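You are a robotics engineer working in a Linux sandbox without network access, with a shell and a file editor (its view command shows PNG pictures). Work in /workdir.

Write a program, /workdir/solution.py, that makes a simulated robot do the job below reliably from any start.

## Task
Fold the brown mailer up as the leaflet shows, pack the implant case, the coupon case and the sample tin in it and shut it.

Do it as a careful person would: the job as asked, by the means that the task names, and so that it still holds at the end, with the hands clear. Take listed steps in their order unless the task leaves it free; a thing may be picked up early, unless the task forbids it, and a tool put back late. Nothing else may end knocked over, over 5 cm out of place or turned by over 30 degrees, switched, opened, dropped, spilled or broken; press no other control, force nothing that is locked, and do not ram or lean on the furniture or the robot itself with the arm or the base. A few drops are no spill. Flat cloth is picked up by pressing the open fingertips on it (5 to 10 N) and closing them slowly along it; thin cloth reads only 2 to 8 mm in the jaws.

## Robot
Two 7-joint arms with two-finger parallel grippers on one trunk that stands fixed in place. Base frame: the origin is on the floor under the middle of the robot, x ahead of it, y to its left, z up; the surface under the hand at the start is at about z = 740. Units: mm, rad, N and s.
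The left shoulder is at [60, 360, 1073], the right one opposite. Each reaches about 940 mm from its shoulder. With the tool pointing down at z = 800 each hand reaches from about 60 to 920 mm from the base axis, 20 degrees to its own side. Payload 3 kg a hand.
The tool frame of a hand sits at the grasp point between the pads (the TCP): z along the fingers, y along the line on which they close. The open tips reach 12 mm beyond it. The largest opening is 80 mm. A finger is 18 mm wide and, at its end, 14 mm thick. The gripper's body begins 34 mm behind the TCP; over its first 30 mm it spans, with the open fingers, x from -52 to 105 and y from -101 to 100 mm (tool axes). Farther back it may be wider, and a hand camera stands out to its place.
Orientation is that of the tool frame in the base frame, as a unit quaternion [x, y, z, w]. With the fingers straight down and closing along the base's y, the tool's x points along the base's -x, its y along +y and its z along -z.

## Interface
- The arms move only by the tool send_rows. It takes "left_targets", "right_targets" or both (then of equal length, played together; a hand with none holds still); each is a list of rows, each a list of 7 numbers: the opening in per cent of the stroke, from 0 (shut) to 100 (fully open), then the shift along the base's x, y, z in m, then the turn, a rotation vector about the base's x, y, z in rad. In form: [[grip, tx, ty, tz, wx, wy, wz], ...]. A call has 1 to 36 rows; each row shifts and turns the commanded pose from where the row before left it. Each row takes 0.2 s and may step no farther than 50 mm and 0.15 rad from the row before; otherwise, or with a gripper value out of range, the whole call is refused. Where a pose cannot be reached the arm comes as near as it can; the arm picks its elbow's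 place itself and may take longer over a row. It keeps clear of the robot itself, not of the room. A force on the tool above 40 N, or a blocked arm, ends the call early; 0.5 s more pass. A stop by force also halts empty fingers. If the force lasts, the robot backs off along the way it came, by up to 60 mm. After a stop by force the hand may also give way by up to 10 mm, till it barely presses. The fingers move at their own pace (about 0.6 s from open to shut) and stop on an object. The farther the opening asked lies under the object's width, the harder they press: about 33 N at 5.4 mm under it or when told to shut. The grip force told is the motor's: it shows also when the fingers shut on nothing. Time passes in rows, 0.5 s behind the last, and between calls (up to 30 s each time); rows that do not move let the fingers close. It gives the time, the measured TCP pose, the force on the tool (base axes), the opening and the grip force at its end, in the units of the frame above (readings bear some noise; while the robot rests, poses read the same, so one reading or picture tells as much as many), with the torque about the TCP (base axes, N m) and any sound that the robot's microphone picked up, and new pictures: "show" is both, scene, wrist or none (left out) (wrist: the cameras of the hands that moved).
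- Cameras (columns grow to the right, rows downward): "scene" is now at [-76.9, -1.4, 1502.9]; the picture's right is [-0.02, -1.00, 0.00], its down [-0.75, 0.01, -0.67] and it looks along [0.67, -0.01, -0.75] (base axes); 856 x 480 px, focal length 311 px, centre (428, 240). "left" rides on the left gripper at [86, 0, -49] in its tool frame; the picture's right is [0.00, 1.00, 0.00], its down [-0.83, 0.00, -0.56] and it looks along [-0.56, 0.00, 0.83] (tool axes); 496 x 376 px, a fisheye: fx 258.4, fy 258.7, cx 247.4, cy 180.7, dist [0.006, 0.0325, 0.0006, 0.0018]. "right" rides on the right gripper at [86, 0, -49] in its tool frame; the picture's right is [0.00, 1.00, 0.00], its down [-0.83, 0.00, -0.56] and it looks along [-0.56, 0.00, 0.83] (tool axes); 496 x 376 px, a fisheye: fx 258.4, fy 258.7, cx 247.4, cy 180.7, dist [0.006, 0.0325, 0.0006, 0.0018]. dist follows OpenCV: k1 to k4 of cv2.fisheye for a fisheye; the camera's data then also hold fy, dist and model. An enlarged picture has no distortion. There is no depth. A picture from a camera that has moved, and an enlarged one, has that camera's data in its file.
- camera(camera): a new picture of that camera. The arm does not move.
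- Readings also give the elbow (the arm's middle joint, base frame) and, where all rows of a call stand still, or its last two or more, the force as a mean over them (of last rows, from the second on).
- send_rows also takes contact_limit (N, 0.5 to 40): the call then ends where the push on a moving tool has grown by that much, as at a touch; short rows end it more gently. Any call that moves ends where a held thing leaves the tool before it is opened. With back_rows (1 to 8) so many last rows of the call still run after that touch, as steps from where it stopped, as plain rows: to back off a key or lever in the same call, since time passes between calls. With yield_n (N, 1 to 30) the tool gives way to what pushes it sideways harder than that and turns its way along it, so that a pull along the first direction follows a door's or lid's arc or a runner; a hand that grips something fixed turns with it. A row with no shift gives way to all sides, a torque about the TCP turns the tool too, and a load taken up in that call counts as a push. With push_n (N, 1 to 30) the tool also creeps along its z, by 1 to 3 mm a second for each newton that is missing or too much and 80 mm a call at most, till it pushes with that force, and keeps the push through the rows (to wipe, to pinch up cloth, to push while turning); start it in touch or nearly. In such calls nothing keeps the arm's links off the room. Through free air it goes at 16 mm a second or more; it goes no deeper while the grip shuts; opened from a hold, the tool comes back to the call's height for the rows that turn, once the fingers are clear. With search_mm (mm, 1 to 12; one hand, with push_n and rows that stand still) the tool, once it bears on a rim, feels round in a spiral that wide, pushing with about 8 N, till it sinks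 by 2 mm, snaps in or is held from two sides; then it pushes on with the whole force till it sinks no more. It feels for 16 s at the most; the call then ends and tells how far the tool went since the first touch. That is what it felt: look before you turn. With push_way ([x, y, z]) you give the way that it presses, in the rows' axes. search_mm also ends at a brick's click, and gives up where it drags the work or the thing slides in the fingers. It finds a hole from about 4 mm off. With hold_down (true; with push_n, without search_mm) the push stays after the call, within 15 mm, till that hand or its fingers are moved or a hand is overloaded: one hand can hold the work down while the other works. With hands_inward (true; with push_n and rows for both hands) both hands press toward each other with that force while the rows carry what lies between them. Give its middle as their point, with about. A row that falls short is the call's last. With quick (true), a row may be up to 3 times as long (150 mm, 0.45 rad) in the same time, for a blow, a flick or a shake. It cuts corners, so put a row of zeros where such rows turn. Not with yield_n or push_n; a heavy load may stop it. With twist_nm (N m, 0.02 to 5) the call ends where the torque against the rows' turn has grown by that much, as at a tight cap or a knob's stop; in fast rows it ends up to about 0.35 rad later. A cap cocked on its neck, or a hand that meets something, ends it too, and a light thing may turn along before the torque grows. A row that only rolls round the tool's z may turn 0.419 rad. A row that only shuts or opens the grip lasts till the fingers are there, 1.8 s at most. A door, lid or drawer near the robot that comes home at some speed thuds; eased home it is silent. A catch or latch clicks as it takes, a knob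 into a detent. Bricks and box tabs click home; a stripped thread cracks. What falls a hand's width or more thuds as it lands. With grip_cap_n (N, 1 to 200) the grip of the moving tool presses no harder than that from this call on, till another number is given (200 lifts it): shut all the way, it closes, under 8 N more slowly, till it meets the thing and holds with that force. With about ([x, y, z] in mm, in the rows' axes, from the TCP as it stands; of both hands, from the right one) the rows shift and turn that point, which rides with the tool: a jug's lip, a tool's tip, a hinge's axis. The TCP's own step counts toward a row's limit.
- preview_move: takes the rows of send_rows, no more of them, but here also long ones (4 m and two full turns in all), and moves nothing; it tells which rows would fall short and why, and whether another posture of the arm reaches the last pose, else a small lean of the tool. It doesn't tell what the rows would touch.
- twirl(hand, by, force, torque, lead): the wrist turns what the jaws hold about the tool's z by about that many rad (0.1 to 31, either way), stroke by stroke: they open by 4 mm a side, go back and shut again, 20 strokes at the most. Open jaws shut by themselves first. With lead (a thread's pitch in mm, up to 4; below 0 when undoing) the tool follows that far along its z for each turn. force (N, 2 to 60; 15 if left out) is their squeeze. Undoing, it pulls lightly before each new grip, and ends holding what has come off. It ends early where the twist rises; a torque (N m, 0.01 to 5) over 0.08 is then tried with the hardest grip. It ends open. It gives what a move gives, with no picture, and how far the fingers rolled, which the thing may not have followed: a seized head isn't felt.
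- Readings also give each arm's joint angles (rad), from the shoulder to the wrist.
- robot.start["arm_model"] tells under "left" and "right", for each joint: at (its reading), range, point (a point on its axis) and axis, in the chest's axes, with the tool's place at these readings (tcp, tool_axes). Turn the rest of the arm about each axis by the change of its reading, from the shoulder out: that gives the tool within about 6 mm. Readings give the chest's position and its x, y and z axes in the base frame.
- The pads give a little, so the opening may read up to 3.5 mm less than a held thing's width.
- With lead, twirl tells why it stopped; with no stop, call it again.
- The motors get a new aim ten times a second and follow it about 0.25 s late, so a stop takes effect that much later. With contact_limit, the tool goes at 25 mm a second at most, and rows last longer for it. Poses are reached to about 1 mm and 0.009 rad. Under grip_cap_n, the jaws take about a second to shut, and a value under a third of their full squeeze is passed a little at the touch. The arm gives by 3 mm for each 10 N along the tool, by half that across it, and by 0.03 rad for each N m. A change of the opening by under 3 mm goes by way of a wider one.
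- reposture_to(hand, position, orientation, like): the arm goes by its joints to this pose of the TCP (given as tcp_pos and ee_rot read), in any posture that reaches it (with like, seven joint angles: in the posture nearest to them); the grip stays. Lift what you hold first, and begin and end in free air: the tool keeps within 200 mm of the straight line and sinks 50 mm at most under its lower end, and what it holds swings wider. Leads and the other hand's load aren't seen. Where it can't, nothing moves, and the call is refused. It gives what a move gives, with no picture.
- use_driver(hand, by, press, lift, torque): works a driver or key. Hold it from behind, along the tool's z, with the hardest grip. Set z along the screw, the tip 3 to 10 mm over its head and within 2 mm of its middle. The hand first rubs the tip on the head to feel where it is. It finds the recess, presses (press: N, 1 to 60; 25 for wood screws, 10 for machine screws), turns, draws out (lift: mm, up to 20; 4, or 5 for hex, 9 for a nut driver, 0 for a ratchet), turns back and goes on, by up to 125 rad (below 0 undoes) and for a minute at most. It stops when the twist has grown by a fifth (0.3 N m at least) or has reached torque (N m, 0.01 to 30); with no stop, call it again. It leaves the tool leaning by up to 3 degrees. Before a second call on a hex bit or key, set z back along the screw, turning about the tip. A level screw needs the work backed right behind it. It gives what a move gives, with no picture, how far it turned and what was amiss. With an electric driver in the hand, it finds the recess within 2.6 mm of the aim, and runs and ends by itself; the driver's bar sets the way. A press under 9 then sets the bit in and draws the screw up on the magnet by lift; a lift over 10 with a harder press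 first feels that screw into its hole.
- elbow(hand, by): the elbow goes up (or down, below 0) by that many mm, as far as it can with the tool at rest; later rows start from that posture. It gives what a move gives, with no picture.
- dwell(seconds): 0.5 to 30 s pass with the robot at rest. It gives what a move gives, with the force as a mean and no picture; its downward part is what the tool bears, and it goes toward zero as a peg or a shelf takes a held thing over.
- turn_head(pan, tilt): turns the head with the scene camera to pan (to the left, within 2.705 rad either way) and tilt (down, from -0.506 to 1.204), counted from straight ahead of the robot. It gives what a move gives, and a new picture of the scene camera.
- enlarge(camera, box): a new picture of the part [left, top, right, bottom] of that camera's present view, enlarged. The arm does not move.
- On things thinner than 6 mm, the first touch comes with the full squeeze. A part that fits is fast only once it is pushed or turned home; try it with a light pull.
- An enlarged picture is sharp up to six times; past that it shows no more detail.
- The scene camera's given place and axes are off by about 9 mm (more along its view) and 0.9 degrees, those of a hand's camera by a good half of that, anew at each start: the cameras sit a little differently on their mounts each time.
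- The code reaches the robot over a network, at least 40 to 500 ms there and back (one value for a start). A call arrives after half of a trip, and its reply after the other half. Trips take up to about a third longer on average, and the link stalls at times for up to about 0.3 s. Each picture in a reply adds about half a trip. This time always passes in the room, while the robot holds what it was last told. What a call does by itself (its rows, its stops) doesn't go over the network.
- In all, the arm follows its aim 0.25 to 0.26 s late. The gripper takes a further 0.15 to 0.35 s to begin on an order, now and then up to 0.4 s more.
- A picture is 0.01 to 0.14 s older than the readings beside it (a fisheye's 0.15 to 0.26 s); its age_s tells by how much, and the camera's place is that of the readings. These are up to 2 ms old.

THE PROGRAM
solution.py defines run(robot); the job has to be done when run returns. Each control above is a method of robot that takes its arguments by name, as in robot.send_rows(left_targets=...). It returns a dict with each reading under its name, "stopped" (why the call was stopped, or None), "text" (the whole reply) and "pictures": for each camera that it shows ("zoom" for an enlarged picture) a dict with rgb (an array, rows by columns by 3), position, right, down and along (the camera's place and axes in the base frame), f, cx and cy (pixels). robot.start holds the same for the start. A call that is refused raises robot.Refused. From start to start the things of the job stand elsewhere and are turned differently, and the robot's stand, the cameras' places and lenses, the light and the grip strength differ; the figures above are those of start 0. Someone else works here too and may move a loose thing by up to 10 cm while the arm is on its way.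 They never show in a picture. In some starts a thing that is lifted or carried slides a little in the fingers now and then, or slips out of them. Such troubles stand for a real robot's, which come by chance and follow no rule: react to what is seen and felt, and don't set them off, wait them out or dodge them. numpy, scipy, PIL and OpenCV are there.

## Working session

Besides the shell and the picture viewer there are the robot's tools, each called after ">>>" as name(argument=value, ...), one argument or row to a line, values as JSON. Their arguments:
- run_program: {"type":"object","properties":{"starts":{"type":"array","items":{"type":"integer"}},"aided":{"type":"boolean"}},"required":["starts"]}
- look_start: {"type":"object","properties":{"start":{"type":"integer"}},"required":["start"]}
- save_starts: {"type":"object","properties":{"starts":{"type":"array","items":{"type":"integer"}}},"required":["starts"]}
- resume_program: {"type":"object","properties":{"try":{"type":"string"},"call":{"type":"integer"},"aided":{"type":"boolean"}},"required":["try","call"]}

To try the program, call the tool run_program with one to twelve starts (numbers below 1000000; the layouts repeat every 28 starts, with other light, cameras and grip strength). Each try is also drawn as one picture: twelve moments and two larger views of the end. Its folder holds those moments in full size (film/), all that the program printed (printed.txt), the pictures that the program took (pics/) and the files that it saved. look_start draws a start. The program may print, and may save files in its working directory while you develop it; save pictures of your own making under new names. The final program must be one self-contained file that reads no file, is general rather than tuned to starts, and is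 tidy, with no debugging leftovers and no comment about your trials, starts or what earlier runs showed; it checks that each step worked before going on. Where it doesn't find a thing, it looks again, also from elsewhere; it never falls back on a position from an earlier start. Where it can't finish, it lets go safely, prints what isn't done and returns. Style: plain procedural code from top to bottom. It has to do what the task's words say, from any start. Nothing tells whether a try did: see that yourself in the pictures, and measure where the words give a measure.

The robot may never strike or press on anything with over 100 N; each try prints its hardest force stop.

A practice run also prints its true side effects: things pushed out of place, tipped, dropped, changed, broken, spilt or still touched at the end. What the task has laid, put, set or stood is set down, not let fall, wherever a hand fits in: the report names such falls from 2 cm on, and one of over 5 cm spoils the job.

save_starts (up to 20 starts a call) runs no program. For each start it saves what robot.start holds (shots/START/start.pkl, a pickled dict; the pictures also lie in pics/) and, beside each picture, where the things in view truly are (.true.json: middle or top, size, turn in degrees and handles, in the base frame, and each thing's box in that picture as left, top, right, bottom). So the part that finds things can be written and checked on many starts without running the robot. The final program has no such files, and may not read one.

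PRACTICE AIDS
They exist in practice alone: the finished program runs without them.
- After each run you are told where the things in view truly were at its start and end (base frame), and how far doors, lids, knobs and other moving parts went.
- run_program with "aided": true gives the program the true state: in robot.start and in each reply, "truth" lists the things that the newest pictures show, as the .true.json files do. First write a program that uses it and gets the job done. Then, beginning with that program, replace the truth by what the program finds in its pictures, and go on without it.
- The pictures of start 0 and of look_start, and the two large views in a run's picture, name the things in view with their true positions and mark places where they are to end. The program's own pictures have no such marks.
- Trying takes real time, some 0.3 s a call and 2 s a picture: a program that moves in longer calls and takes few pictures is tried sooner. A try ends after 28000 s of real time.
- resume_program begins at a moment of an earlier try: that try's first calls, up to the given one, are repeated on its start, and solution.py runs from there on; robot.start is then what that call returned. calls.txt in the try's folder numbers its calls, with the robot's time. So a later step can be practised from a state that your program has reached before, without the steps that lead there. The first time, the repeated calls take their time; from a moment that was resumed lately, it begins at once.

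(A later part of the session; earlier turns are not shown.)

```bash
cd /workdir && cat src/e_run.py && cat dev/x50.py && cat src/hook.py
```

```text
# ---------------------------------------------------------------- the job

def back_off():
    """After a step that failed: set down what is carried, take the hands away and measure the mailer."""
    hand, S['carrying'] = S['carrying'], None
    if hand and width(hand) > 30:
        set_down(hand, shifted(here(hand), z=6 - tip_height(hand)), 10)
    rest_both(keep=(('flap', 154), ('flap', 195)))
    if 'edge' in S:
        look()


def attempt(task, step, *arguments):
    """Do a step, and try it again if it does not work."""
    S['task'], S['failures'] = task, 0
    while True:
        try:
            return step(*arguments)
        except Exception as trouble:
            print(f'Trying to {task}: {trouble}.')
            S['failures'] += 1
            back_off()
            require(S['failures'] < 3, str(trouble))


def run(robot):
    S.clear()
    S.update(robot=robot, reply=robot.start, aim={}, carrying=None, items={}, packed=[], clicks=0, failures=0,
             holds=dict.fromkeys(SIDE), press=dict.fromkeys(SIDE, 0), mount={camera: np.zeros(6) for camera in ('scene', *SIDE)})
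    S['bad turns'] = []
    BOX.update(dict.fromkeys(('x', 'y', 'yaw', *FOLDS), 0))
    S['opening'] = {hand: min(80, width(hand)) for hand in SIDE}
    read_arm_models(robot.start)
    for hand in SIDE:
        take_aim_from_readings(hand)
    try:
        attempt('find the blank and the things', measure_room)
        attempt("slide the blank to the table's edge", slide_to_edge)
        attempt('start the back crease', start_back_wall)
        attempt('fold the front wall', fold_front_wall)
        attempt('raise the back wall', raise_back_wall)
        attempt('fold the back wall', fold_back_wall)
        attempt('slide the mailer in from the edge', slide_to_work_place)
        for hand in SIDE:
            attempt(f'fold the {hand} back ear', fold_back_ear, hand)
            attempt(f'fold the {hand} front ear', fold_front_ear, hand)
        for hand in SIDE:
            attempt(f'start the {hand} wall', start_side_wall, hand)
        attempt('lock the left wall', lock_left_wall)
        attempt('lock the right wall', lock_right_wall)
        for hand in SIDE:
            attempt(f'seat the {hand} wall', seat_side_wall, hand)
        attempt('pack the implant case', pack, 'implant case', -24)
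        attempt('pack the coupon case', pack, 'coupon case', 29)
        attempt('pack the sample tin', pack, 'sample tin', -18)
        attempt('shut the lid', shut_lid)
        print('The mailer is folded, packed and shut.')
    except Exception as trouble:
        print(f"Not done: I could not {S['task']} ({trouble}), nor do the steps after it.")
        try:
            rest_both()
        except (Trouble, robot.Refused):
            print('A hand could not be taken clear.')
def spy2(tag):
    close_up(card_points(BOX), 60); T = true_box(D['truth']); t=[t for t in D['truth'] if 'tuck' in t['name']]
    log('     SPY', tag, ' '.join('%s=%.1f' % (short(k), T[k]) for k in ('front','back','lid','tuck') if k in T), *([in_box(vec(T['x'], T['y'], T['z'])), 'tilt', T['tilt']] if 'x' in T else []), 'tuck', t and in_box(vec(*t[0]['centre'])))
def start_back_wall():
    look()
    u, brink = -25, in_box(vec(S['edge'], BOX['y'], TABLE))[1]
    lever = brink + 111

    def presser(lean, tilt, above=0):
        point = (u, brink - lever * cos(tilt), 3 + above - lever * sin(tilt))
        return opened(pad_at(point, tool(0, 0, -lean), (0, -1), 0, 108), 80)

    def lifter(point, lean, depth):
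        return pad_at(point, tool(180, 0, lean), (0, 1), depth)

    play({'left': travel('left', lifter((u, 290, 10), 20, 0)), 'right': travel('right', presser(16, 0, 7))})
    move('right', [presser(16, tilt) for tilt in (-4, 0, 3, 6, 9, 12, 14)])
    spy2('tilted')
    for v in (280, 276, 273, 270, 267):
        move('left', paced(2.5, lifter((u, v, 10), 20, 0))); spy2(v)
    move('right', [presser(*step) for step in ((12, 13), (8, 10), (5, 7), (2, 3), (0, 0), (-1.5, -3))])
    spy2('down')
    hold_down('right', 20, touching=True)
    spy2('held')


# ======== development hook (not part of the final program)
import pickle, base64, time, copy, traceback
np.set_printoptions(precision=1, suppress=True, linewidth=220)
D = {'n': 0, 'truth': {}, 'k': 0}
NAMES = {'front wall': 'front', 'back wall': 'back', 'lid': 'lid', 'tuck flap': 'tuck'}
for _s in SIDE:
    NAMES.update({_s + ' front ear': _s + ' front ear', _s + ' back ear': _s + ' back ear', _s + ' outer wall': _s + ' wall', _s + ' wall top': _s + ' strip', _s + ' inner wall': _s + ' inner wall', _s + ' lid wing': _s + ' wing'})
def short(k):
    return {'front': 'F', 'back': 'B', 'lid': 'Lid', 'tuck': 'T'}.get(k) or (k if ' ' not in k else {'front ear': 'eF', 'back ear': 'eB', 'wall': 'o', 'strip': 't', 'inner wall': 'i', 'wing': 'w'}[k.split(' ', 1)[1]] + k[0].upper())
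def true_box(T):
    out = {}
    for t in T:
        if t['name'] == 'brown mailer': out.update(x=t['centre'][0], y=t['centre'][1], yaw=t['yaw'], tilt=t['tilt'], z=t['centre'][2])
        elif 'now' in t: out[NAMES[t['name'].replace('brown mailer ', '')]] = t['now']
    return out
def hands():
    if not BOX: return ''
    return ' '.join('|%s %s F%s w%.1f' % (h[0], in_box(measured(h)[0] + measured(h)[1].apply([0, 0, TIP])), force(h), width(h)) for h in SIDE)
def log(*a):
    open('log.txt', 'a').write(' '.join(map(str, a)) + '\n')
_call = call
def call(control, **kw):
    D['n'] += 1
    try: r = _call(control, **kw)
    except S['robot'].Refused as e: log('#%d' % D['n'], control, 'REFUSED', str(e)[:200]); D['n'] -= 0; raise
    import sys
    f = sys._getframe(1)
    while f.f_code.co_name in ('send', 'play', 'move', 'grip', 'travel', 'push_down', 'hold_down', 'ease', 'close_up', 'call', 'hand_view', 'carry', 'skim', 'try_move'): f = f.f_back
    extra = [l[:150] for l in r['text'].split('\n') if not any(l.startswith(k) for k in ('clock', 'left_', 'right_', 'chest', 'head pan', 'left joints', 'right joints', 'stops so far'))]
    log('#%d t=%.0f %s:%d %s' % (D['n'], S['reply']['clock'], f.f_code.co_name, f.f_lineno, '' if control == 'send_rows' else control[:6]), hands() if control != 'enlarge' else '', *(['>', extra] if extra and control != 'enlarge' else []))
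    if control != 'enlarge' and 'arm' in S:
        open('joints.txt', 'a').write('#%d %s room %.0f L %s R %s\n' % (D['n'], f.f_code.co_name, room_between('left', vec(*reading('left', 'joint angles'))), *(np.degrees(reading(h, 'joint angles')).round().astype(int).tolist() for h in SIDE)))
    if r.get('pictures'):
        D['truth'] = r.get('truth', [])
        pics = {k: dict(p, rgb=cv2.imencode('.png', p['rgb'])[1]) for k, p in r['pictures'].items()}
        pickle.dump({'pics': pics, 'reply': {k: v for k, v in S['reply'].items() if k != 'pictures'}, 'truth': D['truth'], 'BOX': dict(BOX), 'mount': S['mount'], 'arm': S['arm'], 'who': f.f_code.co_name, 'look': D.get('look'), 'edge': S.get('edge')}, open('view_%03d.pkl' % D['n'], 'wb'))
    return r
def compare(tag=''):
    T = true_box(D['truth'])
    if 'x' not in T: log('    ', tag, 'seen', {short(k): round(float(v), 1) for k, v in BOX.items() if v}); return
    e = in_box(vec(T['x'], T['y'], TABLE))
    log('    ', tag, 'at %.0f %.0f %.0f err u%.1f v%.1f yaw%.1f' % (BOX['x'], BOX['y'], BOX['yaw'], e[0], e[1], T['yaw'] - BOX['yaw']), 'tilt%s' % T['tilt'] if T['tilt'] else '',
        ' '.join('%s=%.0f/%.0f' % (short(k), T[k], BOX[k]) for k in FOLDS if k in T and (abs(T[k]) > 2.5 or abs(BOX[k]) > 2.5)))
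_fit_card = fit_card
def fit_card(*a):
    out = _fit_card(*a); D['share'] = out[1], out[2][3]; return out
_look = look
def look(*a, **k):
    D['look'] = a
    try: return _look(*a, **k)
    finally: compare('share %.2f/%d' % D.get('share', (0, 0))); D['look'] = None
def spy(tag=''):
    close_up(card_points(BOX), 60); T = true_box(D['truth'])
    log('     SPY', tag, ' '.join('%s=%.0f' % (short(k), T[k]) for k in FOLDS if abs(T.get(k, 0)) > 2.5), *([in_box(vec(T['x'], T['y'], T['z'])), 'yaw', T['yaw'], 'tilt', T['tilt']] if 'x' in T else []))
def checkpoint(k, task):
    state = {'S': {a: v for a, v in S.items() if a not in ('robot', 'reply', 'survey')}, 'BOX': dict(BOX), 'n': D['n'], 'task': task}
    if 'scene' in S: state['S']['scene'] = dict(S['scene'], rgb=S['scene']['rgb'].shape, hidden=None)
    state['S']['aim'] = {h: (p, R.as_quat()) for h, (p, R) in S['aim'].items()}
    pickle.dump(state, open('state_%02d.pkl' % k, 'wb')); log('== step', k, task, 'call', D['n'], 'real %.0f' % (time.time() - D['t0']))
def restore(blob):
    state = pickle.loads(base64.b64decode(blob)); S.update(state['S']); BOX.update(state['BOX']); D['n'] = state['n']
    S['scene']['rgb'] = np.zeros(S['scene']['rgb'], np.uint8)
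    S['aim'] = {h: (p, Rot.from_quat(q)) for h, (p, q) in S['aim'].items()}
D['t0'] = time.time()
_attempt, _read_arm_models, _find_item, _require = attempt, read_arm_models, find_item, require
def read_arm_models(start):
    if 'blob' not in D: _read_arm_models(start)
def require(c, text):
    if not c: log('  !!', text)
    _require(c, text)
def find_item(picture, name, *a):
    r = _find_item(picture, name, *a); t = [t for t in D['truth'] if t['name'] == name]
    log('     item', name, r, *([t[0]['centre'], t[0]['yaw'], t[0]['tilt']] if t else []))
    return r
def attempt(task, step, *a):
    D['k'] += 1
    if D['k'] < D.get('from', 0): return
    if D['k'] == D.get('from'): restore(D['blob'])
    checkpoint(D['k'], task)
    if D['k'] > D['stop']: S['task'] = task; raise Trouble('dev stop')
    def logged(*b):
        try: return step(*b)
        except (Trouble, S['robot'].Refused) as e: log('  !! TROUBLE', e); raise
        except Exception: log('  !! CRASH', traceback.format_exc()); raise
    return _attempt(task, logged, *a)
```

```bash
cd /workdir && cat src/b_vision.py && cat src/c_items.py
```

```text
# ---------------------------------------------------------------- the cameras

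def take(camera, reply):
    picture = dict(reply['pictures'][camera], camera='scene' if camera == 'zoom' else camera)
    return dict(picture, hidden=hidden(picture))


def mounted(picture, fix=None):
    """The camera's true place and axes; fix is its mount's shift (mm) and turn (mrad) in its own axes."""
    fix = S['mount'][picture['camera']] if fix is None else fix
    axes = np.array([picture['right'], picture['down'], picture['along']]).T
    return picture['position'] + axes @ fix[:3], axes @ Rot.from_rotvec(fix[3:] / 1000).as_matrix()


def project(picture, points, fix=None):
    origin, axes = mounted(picture, fix)
    x, y, z = np.moveaxis((points - origin) @ axes, -1, 0)
    scale = 1 / np.maximum(z, 1)
    if picture.get('model') == 'fisheye':
        radius = np.hypot(x, y) + 1e-9
        angle = np.minimum(np.arctan2(radius, z), 1.5)
        scale = angle * np.polyval([*picture['dist'][::-1], 1], angle ** 2) / radius
    return np.stack([picture['cx'] + picture['f'] * x * scale,
                     picture['cy'] + picture.get('fy', picture['f']) * y * scale], -1)


def sample(image, pixels):
    return cv2.remap(image, pixels.astype(np.float32), None, cv2.INTER_LINEAR)


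def close_up(points, margin):
    """An enlarged picture of the scene camera that takes in these points."""
    scene = S['scene']
    size = vec(*scene['rgb'].shape[1::-1])
    pixels = project(scene, np.array(points))
    span = np.ptp(pixels, axis=0) + 2 * margin * scene['f'] / 900
    span = size * min(0.99, max(span / size))
    corner = np.clip((pixels.min(0) + pixels.max(0) - span) / 2, 0, size - span)
    return take('zoom', call('enlarge', camera='scene', box=[int(n) for n in (*corner, *(corner + span))]))


def hand_view(hand, path=()):
    return take(hand, move(hand, list(path) + [(list(path) or [here(hand)])[-1]], show='wrist'))


def tints(picture):
    """How much redder and how much greener than blue each pixel is, against the table's grey."""
    colour = np.log(cv2.GaussianBlur(picture['rgb'].astype(np.float32), (0, 0), 0.7) + 4)
    red, green = colour[..., 0] - colour[..., 2], colour[..., 1] - colour[..., 2]
    pale = colour[..., 1] > np.median(colour[..., 1]) - 0.2
    counts, edges = np.histogram(red[pale], 38, (-0.4, 0.36))
    grey = pale & (np.abs(red - edges[np.convolve(counts, [1, 2, 1], 'same').argmax()] - 0.01) < 0.05)
    return red - np.median(red[grey]), green - np.median(green[grey])


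def brownness(picture):
    """Above 0 where the picture shows card."""
    red, green = tints(picture)
    return np.minimum(red - 0.27, 3 * green - 0.6 * red)


def fill_hull(image, pixels):
    hull = cv2.convexHull(np.round(np.clip(pixels, -9000, 9000) * 8).astype(np.int32))
    cv2.fillConvexPoly(image, hull, 1, shift=3)


def block(xs, ys, zs):
    return np.array([(x, y, z) for x in xs for y in ys for z in zs], float)


def hidden(picture):
    """The pixels that the robot's arms and hands may cover."""
    mask = np.zeros(picture['rgb'].shape[:2], np.uint8)
    ball = block(*[(-1, 0, 1)] * 3)
    ball /= np.maximum(1, np.linalg.norm(ball, axis=1))[:, None]
    for hand in SIDE:
        position, rotation = measured(hand)
        jaw = width(hand) / 2
        parts = [block((-12, 12), (s * (jaw - 3), s * (jaw + 22)), (15,)) for s in (-1, 1)]
        parts = [np.vstack([part, part * (1.2, 1, 0) + (0, np.sign(part[-1, 1]) * 4, -36)]) for part in parts]
        if picture['camera'] != hand:
            parts += [block((-27, 34), (-106, 106), (-110, -31)), block((-58, 0), (-32, 32), (-112, -50)),
                      block((20, 116), (-28, 28), (-112, -26))]
        parts = [position + rotation.apply(part) for part in parts]
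        if picture['camera'] == 'scene':
            (elbow, wrist, thickness), *links = arm_links(hand, vec(*reading(hand, 'joint angles')))[1:]
            for a, b, radius in [(elbow + 0.3 * (wrist - elbow), wrist, thickness), *links]:
                parts.append(np.vstack([a + (radius + 10) * ball, b + (radius + 10) * ball]))
        for part in parts:
            fill_hull(mask, project(picture, part))
    return mask > 0


def ground(centre, half, height, pitch=1.0):
    """A level grid of points; rows run along x and columns along y."""
    xs, ys = (np.arange(c - h, c + h, pitch) for c, h in zip(centre, np.broadcast_to(half, 2)))
    return np.stack(np.broadcast_arrays(xs[:, None], ys, TABLE + height), -1)


# ---------------------------------------------------------------- measuring the mailer

def rim_points():
    """Points along each panel's outline, on both faces, and the next point of each."""
    points, following, start = {}, [], 0
    for name, (_, _, _, outline) in PANELS.items():
        corners = np.array(outline, float)
        loop = np.vstack([np.linspace(a, b, int(np.linalg.norm(b - a) / 5) + 1, endpoint=False)
                          for a, b in zip(corners, np.roll(corners, -1, 0))])
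        points[name] = np.vstack([np.c_[loop, np.full(len(loop), depth)] for depth in (0, 3)])
        for _ in range(2):
            following += list(start + np.roll(np.arange(len(loop)), -1))
            start += len(loop)
    return points, np.array(following)


RIMS, FOLLOWING = rim_points()
RIM_ENDS = np.cumsum([len(RIMS[name]) for name in PANELS])[:-1]


def card_points(box):
    """Points on the card's edges. A mailer that is tipped rests on its back crease and on what lies lowest behind it."""
    points = np.vstack([RIMS[name] @ rotation.T + shift for name, (rotation, shift) in frames(box).items()])
    if box.get('tipped'):
        points -= (0, 51.5, 0)
        _, v, z = points[points[:, 1] > 25].T
        points = points @ rodrigues((1, 0, 0), np.arctan2(z, v).min()) + (0, 51.5, 0)
    return points @ rodrigues((0, 0, 1), np.radians(box['yaw'])).T + (box['x'], box['y'], TABLE)


def card_pixels(picture, box):
    """The keys 0 to 5 of box, where present, add to the camera's mount."""
    fix = S['mount'][picture['camera']] + [box.get(k, 0) for k in range(6)]
    return project(picture, card_points(box), fix)


def silhouette(pixels, shape, scale=1.0):
    mask = np.zeros((int(shape[0] * scale), int(shape[1] * scale)), np.uint8)
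    for panel in np.split((pixels + 0.5) * scale - 0.5, RIM_ENDS):
        fill_hull(mask, panel)
    return mask


def match_outline(picture, brown, covered, box, reach):
    """Pair points of the model's outline with the nearest border of the card across it."""
    pixels = card_pixels(picture, box)
    along = pixels[FOLLOWING] - pixels
    middle = pixels + along / 2
    normal = along[:, ::-1] * (1, -1) / (np.linalg.norm(along, axis=1)[:, None] + 1e-9)
    model = silhouette(pixels, brown.shape, 3)
    across = sample(model, 3 * (middle[:, None] + normal[:, None] * vec(-2.5, -0.8, 0.8, 2.5)[:, None]) + 1)
    outward = (across[:, 1] > 0) & ~across[:, 2:].any(1)
    inward = (across[:, 2] > 0) & ~across[:, :2].any(1)
    normal[inward] *= -1
    framed = np.all((middle > 6) & (middle < vec(*brown.shape[::-1]) - 7), axis=1)
    index = np.flatnonzero((outward | inward) & framed & (sample(covered, middle[:, None])[:, 0] == 0))
    require(len(index) > 20, 'the mailer is hidden')
    offsets = np.arange(-reach, reach + 3.01, 0.5)
    rays = middle[index, None] + normal[index, None] * offsets[:, None]
    profile = sample(brown, rays)
    outside = np.lib.stride_tricks.sliding_window_view(profile[:, 1:] <= 0, 6, axis=1).all(2)
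    border = (profile[:, :-6] > 0) & outside & (sample(covered, rays[:, :-6]) == 0)
    nearest = np.where(border, np.abs(offsets[:-6]), 999).argmin(1)
    rows = np.flatnonzero(border.any(1))
    inner, outer = profile[rows, nearest[rows]], profile[rows, nearest[rows] + 1]
    found = middle[index[rows]] + normal[index[rows]] * (offsets[nearest[rows]] + 0.5 * inner / (inner - outer))[:, None]
    return index[rows], found, normal[index[rows]], len(index)


def misfit(picture, box, matches):
    index, found, normal, _ = matches
    pixels = card_pixels(picture, box)
    return np.sum(((pixels[index] + pixels[FOLLOWING[index]]) / 2 - found) * normal, axis=1)


def fit_roughly(picture, brown, covered, box, spread):
    """Vary one value at a time until the model covers the card in the picture."""
    card, unseen = (cv2.resize(np.float32(m), None, fx=0.25, fy=0.25, interpolation=cv2.INTER_AREA)
                    for m in (brown > 0, covered))
    best = dict(box)

    def cost(guess):
        wrong = np.abs(silhouette(card_pixels(picture, guess), brown.shape, 0.25) - card) * (1 - unseen)
        return wrong.sum() + 4 * sum(((guess[k] - box[k]) / spread[k]) ** 2 for k in spread)

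    lowest = cost(best)
    for stride in (1.5, 0.8, 0.4, 0.2):
        for key in spread:
            for change in (stride * spread[key], -stride * spread[key]):
                while (trial := cost({**best, key: best[key] + change})) < lowest:
                    best[key], lowest = best[key] + change, trial
    return best


def fit_card(picture, box, spread):
    """Fit the values named in spread. Returns them, the share of the outline that fits, and the matches."""
    brown, covered = brownness(picture), picture['hidden'].astype(np.uint8)
    keys, sigma = list(spread), vec(*spread.values())
    start = vec(*(box[k] for k in keys))
    box = fit_roughly(picture, brown, covered, box, spread)
    for reach in (14, 10, 7, 5, 4, 3, 3):
        matches = match_outline(picture, brown, covered, box, reach)
        error = misfit(picture, box, matches)
        slopes = np.stack([(misfit(picture, {**box, k: box[k] + 0.1}, matches) - error) * 10 for k in keys], 1)
        weight = 0.2 / (1 + (4 * error / reach) ** 2)
        drift = vec(*(box[k] for k in keys)) - start
        change = np.linalg.solve(slopes.T * weight @ slopes + np.diag(sigma ** -2),
                                 -slopes.T @ (weight * error) - drift / sigma ** 2)
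        box.update(zip(keys, start + drift + change))
    return box, np.sum(np.abs(misfit(picture, box, matches)) < 1.5) / matches[3], matches


def look(expected=None):
    """Measure the mailer anew; expected gives a guess for the folds that have just been worked."""
    BOX.update(expected or {})
    folds = {k: 12 if k in (expected or {}) else 3 for k in FOLDS if BOX[k] or k in (expected or {})}
    for margin, doubt, stances in ((35, 1, (False,)), (130, 2.5, (False, True))):
        picture = close_up(card_points(BOX), margin)
        spread = {'x': 6 * doubt ** 2, 'y': 6 * doubt ** 2, 'yaw': 2.5 * doubt, **{k: s * doubt for k, s in folds.items()}}
        fits = [fit_card(picture, {**BOX, 'tipped': tipped}, spread) for tipped in stances]
        box, share, _ = max(fits, key=lambda fit: fit[1] - 0.1 * fit[0]['tipped'])
        if share > 0.6:
            BOX.update({key: box[key] for key in spread})
            return
    raise Trouble('the mailer does not look as it should')


def find_blank(picture):
    """Find the flat blank anywhere on the table."""
    grid = ground((550, 0), (450, 600), 2, 4)
    card = (sample(brownness(picture), project(picture, grid)) > 0).astype(np.uint8)
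    count, labels, stats, _ = cv2.connectedComponentsWithStats(card)
    require(count > 1 and stats[1:, 4].max() * 16 > 50000, 'no blank is to be seen')
    card = labels == 1 + stats[1:, 4].argmax()
    best = None
    for yaw in range(-270, 90, 4):
        box = {**dict.fromkeys(FOLDS, 0), 'x': 550, 'y': 0, 'yaw': yaw}
        model = silhouette((card_points(box) - grid[0, 0])[:, 1::-1] / 4, card.shape) > 0
        shift = np.argwhere(card).mean(0) - np.argwhere(model).mean(0)
        wrong = np.sum(np.roll(model, np.round(shift).astype(int), (0, 1)) != card)
        if best is None or wrong < best[0]:
            best = wrong, {**box, 'x': 550 + 4 * shift[0], 'y': 4 * shift[1]}
    box, share, _ = fit_card(picture, best[1], {'x': 10, 'y': 10, 'yaw': 3})
    require(share > 0.3, 'the blank is not clearly seen')
    BOX.update(box)


def calibrate():
    """Find how the cameras sit on their mounts from several views of the flat blank."""
    loose = dict(enumerate((6, 6, 12, 10, 10, 10)))
    views = []

    def add(picture):
        _, share, matches = fit_card(picture, {**BOX, **dict.fromkeys(loose, 0)},
                                     {'x': 12, 'y': 12, 'yaw': 2, **loose})
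        require(share > 0.6, 'a view of the blank is unclear')
        views.append((picture, matches))

    for hand, azimuths in (('left', (100, 240)), ('right', (-100,))):
        for azimuth in vec(*azimuths) - 15 * S['failures']:
            place = world(0, 40, 250) + 110 * vec(cos(azimuth), sin(azimuth), 0)
            place[0] = min(place[0], 600)
            travel(hand, pose(place, spin('z', azimuth - 180) * DOWN))
            add(hand_view(hand))
        rest(hand)
    add(close_up(card_points(BOX), 40))
    cameras = list(S['mount'])

    def errors(values):
        mounts = dict(zip(cameras, values[3:].reshape(3, 6)))
        out = [values[3:] / vec(4, 4, 8, 9, 9, 9, *[3, 3, 3.5, 6, 6, 6] * 2)]
        for picture, matches in views:
            change = mounts[picture['camera']] - S['mount'][picture['camera']]
            out.append(misfit(picture, {**dict(zip(('x', 'y', 'yaw'), values)), **dict(enumerate(change))}, matches))
        return np.concatenate(out)

    fit = least_squares(errors, np.r_[BOX['x'], BOX['y'], BOX['yaw'], np.zeros(18)], loss='soft_l1')
    require(np.median(np.abs(fit.fun)) < 0.8, 'the views do not agree')
    S['mount'] = dict(zip(cameras, fit.x[3:].reshape(3, 6)))
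    BOX.update(zip(('x', 'y', 'yaw'), fit.x))
    return [picture for picture, _ in views]


# ---------------------------------------------------------------- measuring the table and the things to pack

def find_edge(pictures):
    """The x of the table's near edge, from hand cameras that look down from over the table."""
    found = []
    for picture in pictures:
        origin, _ = mounted(picture)
        grid = ground(((origin[0] + 170) / 2, BOX['y']), ((origin[0] - 170) / 2, 260), 0)
        pixels = project(picture, grid)
        light = sample(picture['rgb'].astype(np.float32).mean(2), pixels)
        card = sample(np.float32((brownness(picture) > 0) | picture['hidden']), pixels) > 0
        spoilt = cv2.dilate(np.uint8(card | (light == 0)), np.ones((15, 15), np.uint8)) > 0
        light = cv2.GaussianBlur(light / np.percentile(light[~spoilt], 90), (0, 0), 1.5)
        ahead = np.roll(light, -5, axis=0)
        step = np.where(spoilt | (ahead < 0.8), 0, cv2.Sobel(light, cv2.CV_32F, 0, 1) / 8)
        found += list(grid[step.argmax(0), 0, 0][step.max(0) > 0.025])
    require(len(found) > 80, "the table's edge is not seen")
    found = np.array(found)
    crowd = (np.abs(found[:, None] - found) < 3).sum(1)
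    return found[np.abs(found - found[crowd.argmax()]) < 3].mean()


def item_colour(picture, name, strength):
    """The pixels that have the colour of a case, or of the red band on the tin's label."""
    red, green = tints(picture)
    if name == 'implant case':
        return (red < -0.35 * strength) & (green < -0.05 * strength)
    if name == 'coupon case':
        return (green - red > 0.28 * strength) & (green > -0.03)
    return (red > 0.12 * strength) & (red - green > 0.7 * red)


def fit_case(points, name, origin, level):
    """Fit a case to the points of its colour, laid out at the height of its top."""
    length, breadth, height = ITEMS[name]
    ways = np.c_[cos(np.arange(0, 360, 10)), sin(np.arange(0, 360, 10))]
    reach = (points @ ways.T).max(0)
    shrink = 1 - height / (origin[2] - TABLE - level + height)
    middle, best = (points.min(0) + points.max(0)) / 2, None
    for yaw in range(180):
        top = middle + spin('z', yaw).apply(block((2 - length / 2, length / 2 - 2), (2 - breadth / 2, breadth / 2 - 2), (0,)))[:, :2]
        corners = np.vstack([top, origin[:2] + (top - origin[:2]) * shrink])
        gap = reach - 2 - (corners @ ways.T).max(0)
        shift = 2 * gap @ ways / len(ways)
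        error = np.hypot(np.std(gap - ways @ shift), gap.mean() / 2)
        if best is None or error < best[0]:
            best = error, vec(*(middle + shift), yaw)
    return best


def fit_tin(points, picture, level):
    """The red band lies off the tin's middle; the print on the rest of the label shows which way."""
    middle, size, yaw = cv2.minAreaRect(points.astype(np.float32))
    if size[0] < size[1]:
        size, yaw = size[::-1], yaw + 90
    light = np.log(picture['rgb'].astype(np.float32).mean(2) + 4)
    grain = []
    for side in (-1, 1):
        patch = spin('z', yaw).apply(block(np.arange(-11, 12), side * np.arange(6, 15), (0,))) + (*middle, TABLE + level)
        patch = sample(light, project(picture, patch.reshape(23, 9, 3)))
        grain.append(np.abs(patch[:, 4:] - 2 * patch[:, 2:-2] + patch[:, :-4]).mean())
    side = 1 if grain[1] > grain[0] else -1
    error = np.hypot(size[0] - 33, size[1] - 7) / 3
    return error, vec(*(middle + side * 8.5 * vec(-sin(yaw), cos(yaw))), yaw)


def find_item(picture, name, centre=(550, 0), half=(400, 640), floor=0):
    """Where a thing lies (x, y, yaw of its length), or None. A sheen pales its colour, so a weak one counts too."""
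    level = floor + ITEMS[name][2]
    grid = ground(centre, half, level)
    for strength in (1, 0.5):
        mask = np.uint8(sample(np.float32(item_colour(picture, name, strength)), project(picture, grid)) > 0.5)
        labels = cv2.connectedComponents(cv2.dilate(mask, np.ones((7, 7), np.uint8)))[1] * mask
        fits = []
        for label, area in enumerate(np.bincount(labels.ravel())):
            if label and 110 < area < 8000:
                points = grid[labels == label][:, :2]
                fits.append(fit_tin(points, picture, level) if name == 'sample tin'
                            else fit_case(points, name, mounted(picture)[0], level))
        error, place = min(fits, key=lambda fit: fit[0], default=(99, None))
        if error < 3:
            return place
    return None


def survey():
    """Look over the working part of the table and note where the things lie. Returns those seen."""
    picture = close_up([(S['edge'], -560, TABLE), (S['edge'], 560, TABLE), (S['edge'] + 480, 0, TABLE)], 0)
    seen = {name: place for name in ITEMS if name not in S['packed'] and (place := find_item(picture, name)) is not None}
    S['items'].update(seen)
    S['survey'] = picture
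    return seen


def locate(name):
    """Find a thing on the table: with the scene camera, else with each hand's camera in turn."""
    rest_both()
    if name in survey():
        return
    for hand in sorted(SIDE, key=lambda side: SIDE[side] * S['items'].get(name, (0, 0))[1]):
        for x, y in ((170, 430), (170, 200), (380, 400), (380, 150)):
            travel(hand, pose(vec(min(S['edge'] + x, 700), -SIDE[hand] * y, TABLE + 300), DOWN))
            place = find_item(hand_view(hand), name)
            if place is not None:
                S['items'][name] = place
                return
        rest(hand)
    raise Trouble(f'the {name} is not to be seen')


# ---------------------------------------------------------------- handling the things to pack

GRIP_DEPTH = 10         # how far the fingertips reach down a thing's sides


def lean_from_shoulder(hand, name, turn):
    """How far a hand leans along and across a thing so near its shoulder that the arm would be cramped."""
    away = S['items'][name][:2] - S['arm'][hand]['points'][0][:2]
    lean = np.clip((325 - np.linalg.norm(away)) / 3.8, 0, 22)
    return spin('z', -turn).apply([*away, 0])[:2] * lean / np.linalg.norm(away)


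def in_the_way(name, turn):
    """What the open fingers or the gripper's body would meet on the way down to a thing."""
    solids = {'mailer': card_points(BOX)}
    for other, (x, y, yaw) in S['items'].items():
        if other != name and other not in S['packed']:
            top = block(np.linspace(-0.5, 0.5, 9), np.linspace(-0.5, 0.5, 7), (1,)) * ITEMS[other]
            solids[other] = spin('z', yaw).apply(top) + (x, y, TABLE)
    met = []
    for other, points in solids.items():
        x, y, z = spin('z', -turn).apply(points - (*S['items'][name][:2], TABLE)).T
        fingers = (abs(x) < 13) & (abs(y) < 60) & (z > 6)
        body = ((abs(x) < 36) & (abs(y) < 108) | (abs(x + 27) < 85) & (abs(y) < 36)) & (z > 48)
        if np.any(fingers | body):
            met.append(other)
    return met


def turn_across(hand, name):
    """The turn from DOWN in which a hand closes across a thing's breadth with the most room and the least turning."""
    place, shoulder = S['items'][name], S['arm'][hand]['points'][0][:2]
    middle = np.degrees(np.arctan2(*(place[:2] - shoulder)[::-1])) + 45
    now = (S['aim'][hand][1] * DOWN.inv()).as_euler('ZYX', degrees=True)[0]

    def cost(turn):
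        ends = place[:2] + spin('z', turn).apply([(-116, 0, 0), (0, 105, 0), (0, -105, 0)])[:, :2]
        return (((turn - middle) / 130) ** 4 + abs(turn) / 300 + 0.3 * (cos(turn - now) < 0.98)
                + max(0, 165 - distances(ends, shoulder).min()) / 15
                + abs(lean_from_shoulder(hand, name, turn)[1]) / 8 + 8 * len(in_the_way(name, turn))
                + 5 * sum(abs(turn - bad) < 40 for bad in S['bad turns']))

    turns = np.arange(0, 360, 30) if name == 'sample tin' else place[2] + vec(0, 180)
    return min((turns - middle + 180) % 360 - 180 + middle, key=cost)


def hand_for(name):
    return 'left' if S['items'][name][1] > 0 else 'right'


def hemmed_in_by(name):
    return in_the_way(name, turn_across(hand_for(name), name))


def over_item(hand, name, height):
    """The open hand with its fingertips at a height over a thing's top. Low down it leans little across the thing."""
    turn, limit = turn_across(hand, name), 8.5 + height / 4
    along, across = lean_from_shoulder(hand, name, turn)
    rotation = spin('z', turn) * spin('y', along) * spin('x', -np.clip(across, -limit, limit)) * DOWN
    return pose(vec(*S['items'][name][:2], TABLE + ITEMS[name][2] + height) - rotation.apply([0, 0, TIP]), rotation, 80)


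def lies_under(hand, name, height, trusting):
    """Bring the open hand over a thing and tell whether its camera shows the thing where it was.

    When trusting, a picture that shows no such thing leaves the scene camera's word standing.
    """
    place, over = S['items'][name], over_item(hand, name, height)
    position, rotation = measured(hand)
    near = np.linalg.norm(position - over[0]) < 130 and (rotation * over[1].inv()).magnitude() < 0.8
    if not try_move(hand, paced(20, over) if near else travel(hand, over)):
        S['bad turns'].append(turn_across(hand, name))
        return False
    seen = find_item(hand_view(hand), name, place[:2], 170)
    if seen is None:
        if not trusting and height > 40:
            locate(name)
        return trusting
    if np.linalg.norm(seen[:2] - place[:2]) < 5 + height / 6 and (name == 'sample tin' or abs(sin(seen[2] - place[2])) < 0.1):
        return True
    S['items'][name] = seen
    return False


def pick(name, needed):
    """Take a thing by its top and lift it a little. Returns the hand. The round tin gives way to a case."""
    locate(name)
    S['bad turns'] = []
    for count in range(8):
        if 'sample tin' in hemmed_in_by(name):
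            set_aside('sample tin', needed)
            S['bad turns'] = []
        require('mailer' not in hemmed_in_by(name), f'the {name} lies too near the mailer')
        hand, trusting = hand_for(name), count in (3, 6)
        rest(OTHER[hand])
        if lies_under(hand, name, 43, trusting) and lies_under(hand, name, 8, trusting):
            if not move(hand, paced(5, over_item(hand, name, -GRIP_DEPTH)), contact_limit=6)['stopped']:
                grip(hand, 0)
                if is_held(hand, name):
                    S['carrying'], S['picked turn'] = hand, turn_across(hand, name)
                    carry(name, paced(8, shifted(here(hand), z=25)))
                    return hand
                grip(hand, 80)
            try_move(hand, lifted(hand, 73))
            locate(name)
        elif tip_height(hand) < 55:
            try_move(hand, lifted(hand, 73))
    raise Trouble(f'the hand did not get hold of the {name}')


def is_held(hand, name):
    return abs(width(hand) - ITEMS[name][1] + 1) < 4


def carry(name, path):
    hand = S['carrying']
    move(hand, path)
    require(is_held(hand, name), f'the {name} is not in the fingers')


def carry_low(name, spot, turn):
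    """Carry a thing just over the table to a spot, and turn it there from the way it was picked."""
    hand = S['carrying']
    position = vec(*spot[:2], S['aim'][hand][0][2])
    turns = np.linspace(S['picked turn'], turn, 4)
    carry(name, paced(20, *(pose(position, spin('z', angle) * DOWN) for angle in turns)))


def set_down(hand, goal, play_mm=25):
    """Lower what the hand holds until it bears or the goal is reached, and let go."""
    move(hand, paced(4, goal), contact_limit=4)
    S['carrying'] = None
    grip(hand, width(hand) + play_mm, 3)


def distances(points, place):
    return np.linalg.norm(np.array(points)[:, :2] - place[:2], axis=1)


def free_spot(name, needed):
    """A bare place on the table near a thing, off the ground that is needed and away from the others."""
    picture, place = S['survey'], S['items'][name]
    light = np.log(cv2.GaussianBlur(picture['rgb'].astype(np.float32), (0, 0), 1.5) + 4)
    others = [other for key, other in S['items'].items() if key != name]
    side, radius, spots = np.sign(place[1]), np.hypot(*ITEMS[name][:2]) / 2, []
    for x, y, _ in block(np.arange(max(S['edge'] + 70, 390), 720, 20), np.arange(270, 570, 15), (0,)):
        spot, beyond = vec(x, side * y), max(0, y - 435) / 2
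        patch = sample(light, project(picture, ground((x, side * (y - beyond)), (55, 55 + beyond), 0, 4)))
        roughness = max(np.abs(np.diff(patch, axis=axis)).max() for axis in (0, 1))
        room, apart = distances(needed, spot).min() - radius, distances(others, spot).min()
        if room > 16 and apart > 90 and (roughness < 0.06 or not beyond):
            spots.append((np.linalg.norm(spot - place[:2]) + 3000 * max(0, roughness - 0.06) + max(0, 320 - y)
                          + 10 * max(0, 35 - room) + 5 * max(0, 120 - apart), *spot))
    require(spots, f'there is no free place for the {name}')
    return min(spots)[1:]


def set_aside(name, needed):
    hand = pick(name, needed)
    spot, height = free_spot(name, needed), TABLE + ITEMS[name][2] - GRIP_DEPTH + TIP
    carry_low(name, spot, 0)
    carry(name, [pose(vec(*spot, height + 10), DOWN)])
    set_down(hand, pose(vec(*spot, height - 1), DOWN))
    S['items'][name] = vec(*spot, 0)
    rest(hand)
    survey()


def make_room(needed):
    """Set aside each thing that lies on the ground marked by these points."""
    survey()
    for _ in range(6):
        names = [name for name, place in S['items'].items()
                 if distances(needed, place).min() < np.hypot(*ITEMS[name][:2]) / 2 + 12]
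        if not names:
            return
        set_aside(max(names, key=lambda name: abs(S['items'][name][1])), needed)
    raise Trouble('things still lie in the way')
```

```bash
cd /workdir && cat mk.py ed.py lg sm; ls runs | tail -30; W=230 ./lg 113_start122 1 200 | head -150
```

```text
"""python3 - < mk.py reads its words from mk.args:  final | hook [stop=N] | resume RUN N [stop=N] [extra=file]"""
import glob,base64,sys,os
a=os.environ.get('A','hook').split(); kw=dict(w.split('=') for w in a if '=' in w); a=[w for w in a if '=' not in w]
src=''.join(open(f).read() for f in sorted(glob.glob('/workdir/src/[a-e]_*.py')))
if a[0]!='final':
    src+=open('/workdir/src/hook.py').read()
    src+="D['stop']=%d\n"%int(kw.get('stop',99))
    if a[0]=='resume':
        f=glob.glob(f'/workdir/runs/{a[1]}*/state_{int(a[2]):02d}.pkl')[0]
        import pickle; st=pickle.load(open(f,'rb')); print(f.split('/')[-2],'call',st['n'],st['task'])
        src+="D['from']=%d\nD['blob']=%r\n"%(int(a[2]),base64.b64encode(open(f,'rb').read()))
    if 'extra' in kw: src+=open(kw['extra']).read()
compile(src,'s','exec'); open('/workdir/solution.py','w').write(src)
A,B,C,D,E_='/workdir/src/a_base.py','/workdir/src/b_vision.py','/workdir/src/c_items.py','/workdir/src/d_steps.py','/workdir/src/e_run.py'
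def sub(f, a, b, n=1):
    s=open(f).read(); assert s.count(a)>=1, (f,a); assert n==0 or s.count(a)==n,(f,a,s.count(a)); open(f,'w').write(s.replace(a,b))
def redef(f, name, text):
    """replace the top-level function name by text"""
    import re
    s=open(f).read(); i=s.index('def %s('%name); m=re.search(r'\n\n\n(?=\S)|\n*\Z', s[i:]); open(f,'w').write(s[:i]+text.strip('\n')+s[i+m.start():])
#!/bin/sh
# lg RUN FROM TO : part of a log
sed -n "/^== step $2 /,/^== step ${3:-99} /p" runs/$1*/log.txt | grep -v -e ' enlarg *$' -e ' rest:' -e ' let_go:' | grep -v -P ' rise:[^>]*$' | grep -v -P ' repost [^>]*$' | sed -e 's/ t=[0-9]*//' -e 's/  */ /g' -e 's/\[ /[/g' -e 's/\.0\b//g' -e 's/hand out of reach, approached as far as the arm can//' | cut -c1-${W:-200}
#!/bin/sh
# sm RUN [FROM] : summary of a log
for d in runs/$1*; do echo "#### $d"; sed -n "/^== step ${2:-1} /,\$p" $d/log.txt | grep -e '^== step' -e share -e '!!' -e REFUSED -e stopped -e 'out of reach' | sed -e 's/ t=[0-9]*//' -e 's/  */ /g' -e 's/|l .* > / > /' -e 's/real [0-9]*//' | cut -c1-${W:-230}; done
109_start67
110_start40
110_start56
110_start58
110_start61
110_start62
110_start64
110_start65
110_start68
111_start84
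111_start85
111_start86
111_start87
111_start88
111_start89
111_start90
111_start91
111_start92
111_start93
111_start94
111_start95
112_start93
113_start122
113_start88
113_start93
113_start94
113_start96
113_start97
114_start122
115_start122
== step 1 find the blank and the things call 0 real 0
#3 measure_room:1066 turn_h |l [430.1 399.8 247.4] F[1.5 -0.1 0.5] w79.9 |r [430. -400.1 247.7] F[-0.7 0. 0.4] w79.9
#4 measure_room:1067 turn_h |l [-473.2 114.8 247.4] F[-0. -0.3 -0.5] w79.9 |r [318.8 2.1 247.7] F[-1.3 0.6 0. ] w79.9
#6 calibrate:751 |l [-110.1 36.3 238. ] F[0.6 0.2 -0.5] w79.9 |r [318.8 2.1 247.7] F[-0.4 0.6 0.4] w79.9
#8 calibrate:751 |l [87. -27.6 237.9] F[-0. 0.6 0.4] w79.9 |r [318.8 2.1 247.7] F[0.1 0.3 -0.3] w79.9
#11 calibrate:751 |l [-473.4 114.5 248. ] F[0.9 -0.9 -0.7] w79.9 |r [104.3 5.9 237.5] F[-0.8 0. -0.9] w79.9
 item implant case [518.4 245.8 66. ] [515, 245, 749] 65 0
 item coupon case [309.2 -315.4 11. ] [310, -315, 748] 10 0
 item sample tin [475.3 -469.2 39. ] [475, -467, 749] -140 0
== step 2 slide the blank to the table's edge call 14 real 19
 share 0.85/437 at 369 -82 -83 err u-0.1 v-0.9 yaw0.7 
 item implant case [518.4 245.9 66. ] [515, 245, 749] 65 0
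 item coupon case [309.2 -315.4 11. ] [310, -315, 748] 10 0
 item sample tin [475.1 -468.9 38.7] [475, -467, 749] -140 0
 item implant case [518.5 245.8 66. ] [515, 245, 749] 65 0
 item coupon case [309.1 -315.5 11. ] [310, -315, 748] 10 0
 item sample tin [475.3 -469.2 39. ] [475, -467, 749] -140 0
#19 lies_under:951 |l [-470.2 121.2 248.1] F[0.6 -0.9 0.1] w79.9 |r [226.2 -88.6 60.3] F[0.3 0.2 -0.4] w79.9
#20 lies_under:954 |l [-470.2 121.3 248. ] F[1. 1.2 -0.4] w79.9 |r [226.4 -88.3 60.4] F[0.1 0.3 -0.5] w79.9
 item coupon case [310.5 -316.8 11. ] [310, -315, 748] 10 0
#21 lies_under:951 |l [-470.5 121.5 247.9] F[0.2 0.7 -0.2] w79.9 |r [224.8 -89.9 25.8] F[0.6 1. -0.2] w79.9
#22 lies_under:954 |l [-470.5 121.4 247.9] F[0.7 0.1 -0.1] w79.9 |r [224.8 -90. 25.9] F[-1.2 0.3 0.1] w79.9
 item coupon case [310.6 -317.3 10. ] [310, -315, 748] 10 0
#23 pick:977 |l [-470.3 121.4 247.9] F[-0. -0.1 0.3] w79.9 |r [223.6 -90. 6.4] F[-0.3 0.3 0.5] w79.9
#24 pick:978 |l [-470.3 121.4 248. ] F[0. 0.8 0.4] w79.9 |r [223.7 -90.1 6.5] F[0.9 -0.2 -0.3] w43.5
#25 pick:981 |l [-470.2 121.5 247.9] F[0. 0.3 0.5] w79.9 |r [224.9 -88.5 32.5] F[-0.5 0.2 -2.1] w43.5
#26 carry_low:1006 |l [-470.2 121.4 247.9] F[-0.4 0.1 0.2] w79.9 |r [278.4 106.1 31.5] F[0.4 0. -0.5] w43.5
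#27 set_aside:1042 |l [-470.4 121.4 247.9] F[-0.8 0.6 0. ] w79.9 |r [278.2 106.2 17.8] F[1.4 -0.4 0.1] w43.5
#28 set_down:1011 |l [-470.3 121.4 248. ] F[-0. -0.8 0.2] w79.9 |r [278.4 106.6 16. ] F[-0.3 -0.1 -0.4] w43.5 > ["stopped in row 2 (right hand): the force on the tool changed by as much as was asked; the commanded pose now lies on
#29 set_down:1013 |l [-470.3 121.4 248. ] F[0.4 0.5 -0.4] w79.9 |r [278.4 106.7 16.1] F[0.5 0.5 -0.2] w68.7
 item implant case [518.6 246. 66. ] [515, 245, 749] 65 0
 item coupon case [507.6 -346.1 1. ] [508, -345, 748] -1 0
 item sample tin [475.1 -468.9 38.7] [475, -467, 749] -140 0
 item implant case [518.5 245.9 66. ] [515, 245, 749] 65 0
 item coupon case [507.9 -346.4 0. ] [508, -345, 748] -1 0
 item sample tin [475.3 -469.2 39. ] [475, -467, 749] -140 0
#36 lies_under:951 |l [-306.3 190.4 60.4] F[-0.7 -0.1 0.6] w79.9 |r [323.5 20.6 247.7] F[-0.5 -0.4 0.5] w68.7
#37 lies_under:954 |l [-306.5 190.4 60.4] F[0.2 -0.9 -1. ] w79.9 |r [323.5 20.7 247.7] F[0.3 0.8 0. ] w68.7
 item implant case [514.8 244. 65. ] [515, 245, 749] 65 0
#38 lies_under:951 |l [-305.8 191.6 27.4] F[0.7 0.6 0.5] w79.9 |r [323.5 20.6 247.7] F[-0. -1.1 0.9] w68.7
#39 lies_under:954 |l [-306. 191.5 27.3] F[-0.7 0.6 0.3] w79.9 |r [323.5 20.7 247.7] F[0.8 0.6 -0.1] w68.7
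 item implant case [514.8 244.7 65. ] [515, 245, 749] 65 0
#40 pick:977 |l [-307.3 192.1 7.9] F[-0.6 -0.6 0.1] w79.9 |r [323.5 20.7 247.7] F[-0.3 0. 0.3] w68.7
#41 pick:978 |l [-307.4 192.2 7.9] F[-0. -0.2 -0.1] w53.9 |r [323.5 20.7 247.7] F[-0.2 0.1 -0.3] w68.7
#42 pick:981 |l [-306.8 189.7 33.1] F[0.4 0. -1. ] w53.9 |r [323.4 20.9 247.7] F[-0.3 0.5 0.2] w68.7
#43 carry_low:1006 |l [-421.1 196.5 32.2] F[-0.2 -0.2 -0.2] w53.9 |r [323.4 20.9 247.7] F[0.1 -1.1 0. ] w68.7
#44 set_aside:1042 |l [-420.2 195.3 18.3] F[0.3 -0.2 -0.9] w53.9 |r [323.4 20.7 247.7] F[0.8 -0.9 0.7] w68.7
#45 set_down:1011 |l [-420.2 195.4 7.9] F[0.4 0.7 1.3] w53.9 |r [323.4 20.8 247.7] F[-0.5 0.3 -0.3] w68.7 > ["stopped in row 3 (left hand): the force on the tool changed by as much as was asked; the commanded pose now lies on the 
#46 set_down:1013 |l [-420.2 195.4 7.9] F[-0.1 -0.9 0.7] w78.4 |r [323.4 20.8 247.7] F[-1.1 0.2 0.3] w68.7
 item implant case [509. 360.5 178. ] [506, 360, 749] -1 0
 item coupon case [507.9 -346.4 0. ] [508, -345, 748] -1 0
 item sample tin [475.3 -469.2 39. ] [475, -467, 749] -140 0
#53 push_blank:1118 |l [-155. 72.8 8. ] F[0.4 -0.1 0.2] w0.1 |r [153.2 -73.7 9.2] F[0.6 0.5 -0.4] w0.3
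#54 <genexpr>:1119 |l [-154.4 74.3 1.3] F[0.5 -0.3 0.7] w0.1 |r [154.5 -73.5 1.8] F[1.1 -0.2 -0.5] w0.3
#55 <genexpr>:1119 |l [-154.6 74.4 1.2] F[0.1 0.3 0.1] w0.1 |r [154.4 -73.2 1.8] F[-0.2 0.5 0.9] w0.3
#56 <genexpr>:1119 |l [-154.6 74.4 1.2] F[0.1 0.4 1. ] w0.1 |r [153. -73.8 1.6] F[0. 0. 0.1] w0.3
#57 <genexpr>:1119 |l [-148.2 68.8 2.1] F[0.7 -0.2 -0.7] w0.1 |r [147.1 -68.2 1.2] F[-0.1 0.1 -0.3] w0.3
#58 <genexpr>:1119 |l [-148.3 68.8 2.1] F[-0.2 0.1 0.3] w0.1 |r [147.1 -68.3 1.3] F[0.6 -0.2 0. ] w0.3
#59 push_blank:1126 |l [-181.9 59.3 1.7] F[-0.5 0.7 0.8] w0.1 |r [104.6 -96.4 1.1] F[-0.2 -0.1 0.2] w0.3
#60 push_blank:1126 |l [-181.5 57.2 0.1] F[-1.9 1.4 0.5] w0.1 |r [107. -99.9 1.2] F[2.2 -1.8 0.4] w0.3
 share 0.75/198 at 329 -9 -88 err u0.8 v-0.5 yaw0.3 
#62 push_blank:1126 |l [-144.4 59.6 1. ] F[-2.3 1. -0.1] w0.1 |r [146. -93.8 1.2] F[1.7 -1.3 0.5] w0.3
 share 0.77/205 at 321 -10 -90 err u1.4 v-0.2 yaw0.7 
#64 push_blank:1134 |l [-145.7 66.1 13.1] F[0.6 0.1 0.1] w0.1 |r [149.5 -84.6 12.3] F[-0.3 -0.9 0. ] w0.3
#65 push_blank:1137 |l [-145.7 66.1 13.1] F[0.5 0.4 -0.2] w0.1 |r [149.4 7.4 31.1] F[-0.7 0.5 0.3] w0.3
 share 0.85/411 at 320 -10 -90 err u0.8 v-0.9 yaw-0.2 
== step 3 start the back crease call 72 real 81
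 share 0.86/415 at 320 -10 -90 err u0.8 v-0.9 yaw-0.2 
#76 start_back_wall:1166 |l [-24.5 251. 19.5] F[-0.1 -0.6 0.3] w79.9 |r [-22.9 -59.9 22.1] F[-0.6 0.3 0.2] w79.8
#77 start_back_wall:1167 |l [-24.3 250.8 19.8] F[0.2 -0.2 0.6] w79.9 |r [-24.5 -58.8 9.2] F[0.4 -0.2 3.5] w79.7
#78 start_back_wall:1168 |l [-25.1 235.6 20.8] F[-0.3 3.2 0.8] w80 |r [-24.7 -59.6 9. ] F[0.4 -2.7 1.9] w79.9
#79 start_back_wall:1169 |l [-24.6 234.3 20.3] F[0.1 0.4 0.9] w79.9 |r [-25.8 -56.4 4. ] F[-0.9 0. 3.4] w79.4
#80 start_back_wall:1170 |l [-24.6 234.3 20.4] F[0.1 1. 0.5] w79.9 |r [-26. -56.3 2.8] F[4.5 -0.8 20.9] w79.4
#81 start_back_wall:1178 |l [-25.8 110.2 180.4] F[0.9 1.3 1. ] w80 |r [-26.4 -56.6 2.9] F[4.6 -1.4 20.7] w79.5 > ['left : row 17 (row 17: the arm would meet the other arm; short by 6 mm and 0.017 rad)']
#82 start_back_wall:1180 |l [-23.5 218.5 195.8] F[0.2 0.8 0.3] w80 |r [-26.5 -56.6 2.9] F[3.7 -1.1 19.6] w79.5
 share 0.88/302 at 314 -8 -90 err u0.2 v-0.5 yaw0.1 B=5/6
== step 4 fold the front wall call 85 real 105
#90 pin_flap:1193 |l [-408. 114.6 247.9] F[0.1 0.6 -0.6] w80 |r [152.4 0.4 8.5] F[0.7 0.1 -0.3] w59.4
#91 pin_flap:1194 |l [-408.1 114.6 248. ] F[-0.8 -0.8 0.1] w80 |r [152.6 0.7 6.1] F[0.8 0.6 2.1] w59.7
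#92 pin_flap:1194 |l [-408.1 114.3 248. ] F[-0.9 -0.3 0.6] w80 |r [152.6 0.8 5.6] F[-0.4 -3.5 24.3] w59.7
 share 0.82/373 at 314 -8 -90 err u0.9 v-0.5 yaw0.1 B=6/6 Lid=15/14
#95 fold_front_wall:1208 |l [48.8 -88.9 3.8] F[1. 0.3 -0.5] w80 |r [152.3 0.8 5.6] F[0.4 -3.9 25.3] w59.7 > ["left : row 13 (row 13: the arm would meet the robot's body; short by 8 mm and 0 rad)"]
 !! a pose was out of reach
 !! TROUBLE a pose was out of reach
 share 0.83/372 at 315 -8 -90 err u0.9 v-0.7 yaw0.1 B=6/7 Lid=15/14
#101 fold_front_wall:1208 |l [50. -86.2 2.2] F[0.5 -0.3 -0.8] w80 |r [152.3 0.8 5.6] F[-0.1 -3.3 24.8] w59.7 > ["left : row 35 (row 35: the arm would meet the robot's body; short by 6 mm and 0 rad)"]
#102 fold_front_wall:1208 |l [49.7 -85.4 1.4] F[0.1 -0.3 0.4] w80 |r [152.3 0.8 5.6] F[0.6 -2.9 23.6] w59.7 > ["left : row 1 (row 1: the arm would meet the robot's body; short by 7 mm and 0 rad)"]
 !! a pose was out of reach
 !! TROUBLE a pose was out of reach
 share 0.84/372 at 315 -8 -90 err u0.9 v0.2 yaw0.1 B=6/7 Lid=15/14
#108 fold_front_wall:1208 |l [50. -86.3 2.6] F[1.1 -0.2 -0.4] w80 |r [152.2 0.7 5.6] F[0.4 -1.4 27.8] w59.7 > ["left : row 35 (row 35: the arm would meet the robot's body; short by 6 mm and 0 rad)"]
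#109 fold_front_wall:1208 |l [50.1 -86.3 2.7] F[1.1 -0.4 -0.7] w80 |r [152.2 0.8 5.6] F[0.3 -1.1 23.6] w59.7 > ["left : row 1 (row 1: the arm would meet the robot's body; short by 7 mm and 0 rad)"]
 !! a pose was out of reach
 !! TROUBLE a pose was out of reach
 share 0.83/370 at 315 -8 -90 err u0.9 v0.3 yaw0.1 B=6/7 Lid=15/14
 !! a pose was out of reach
```

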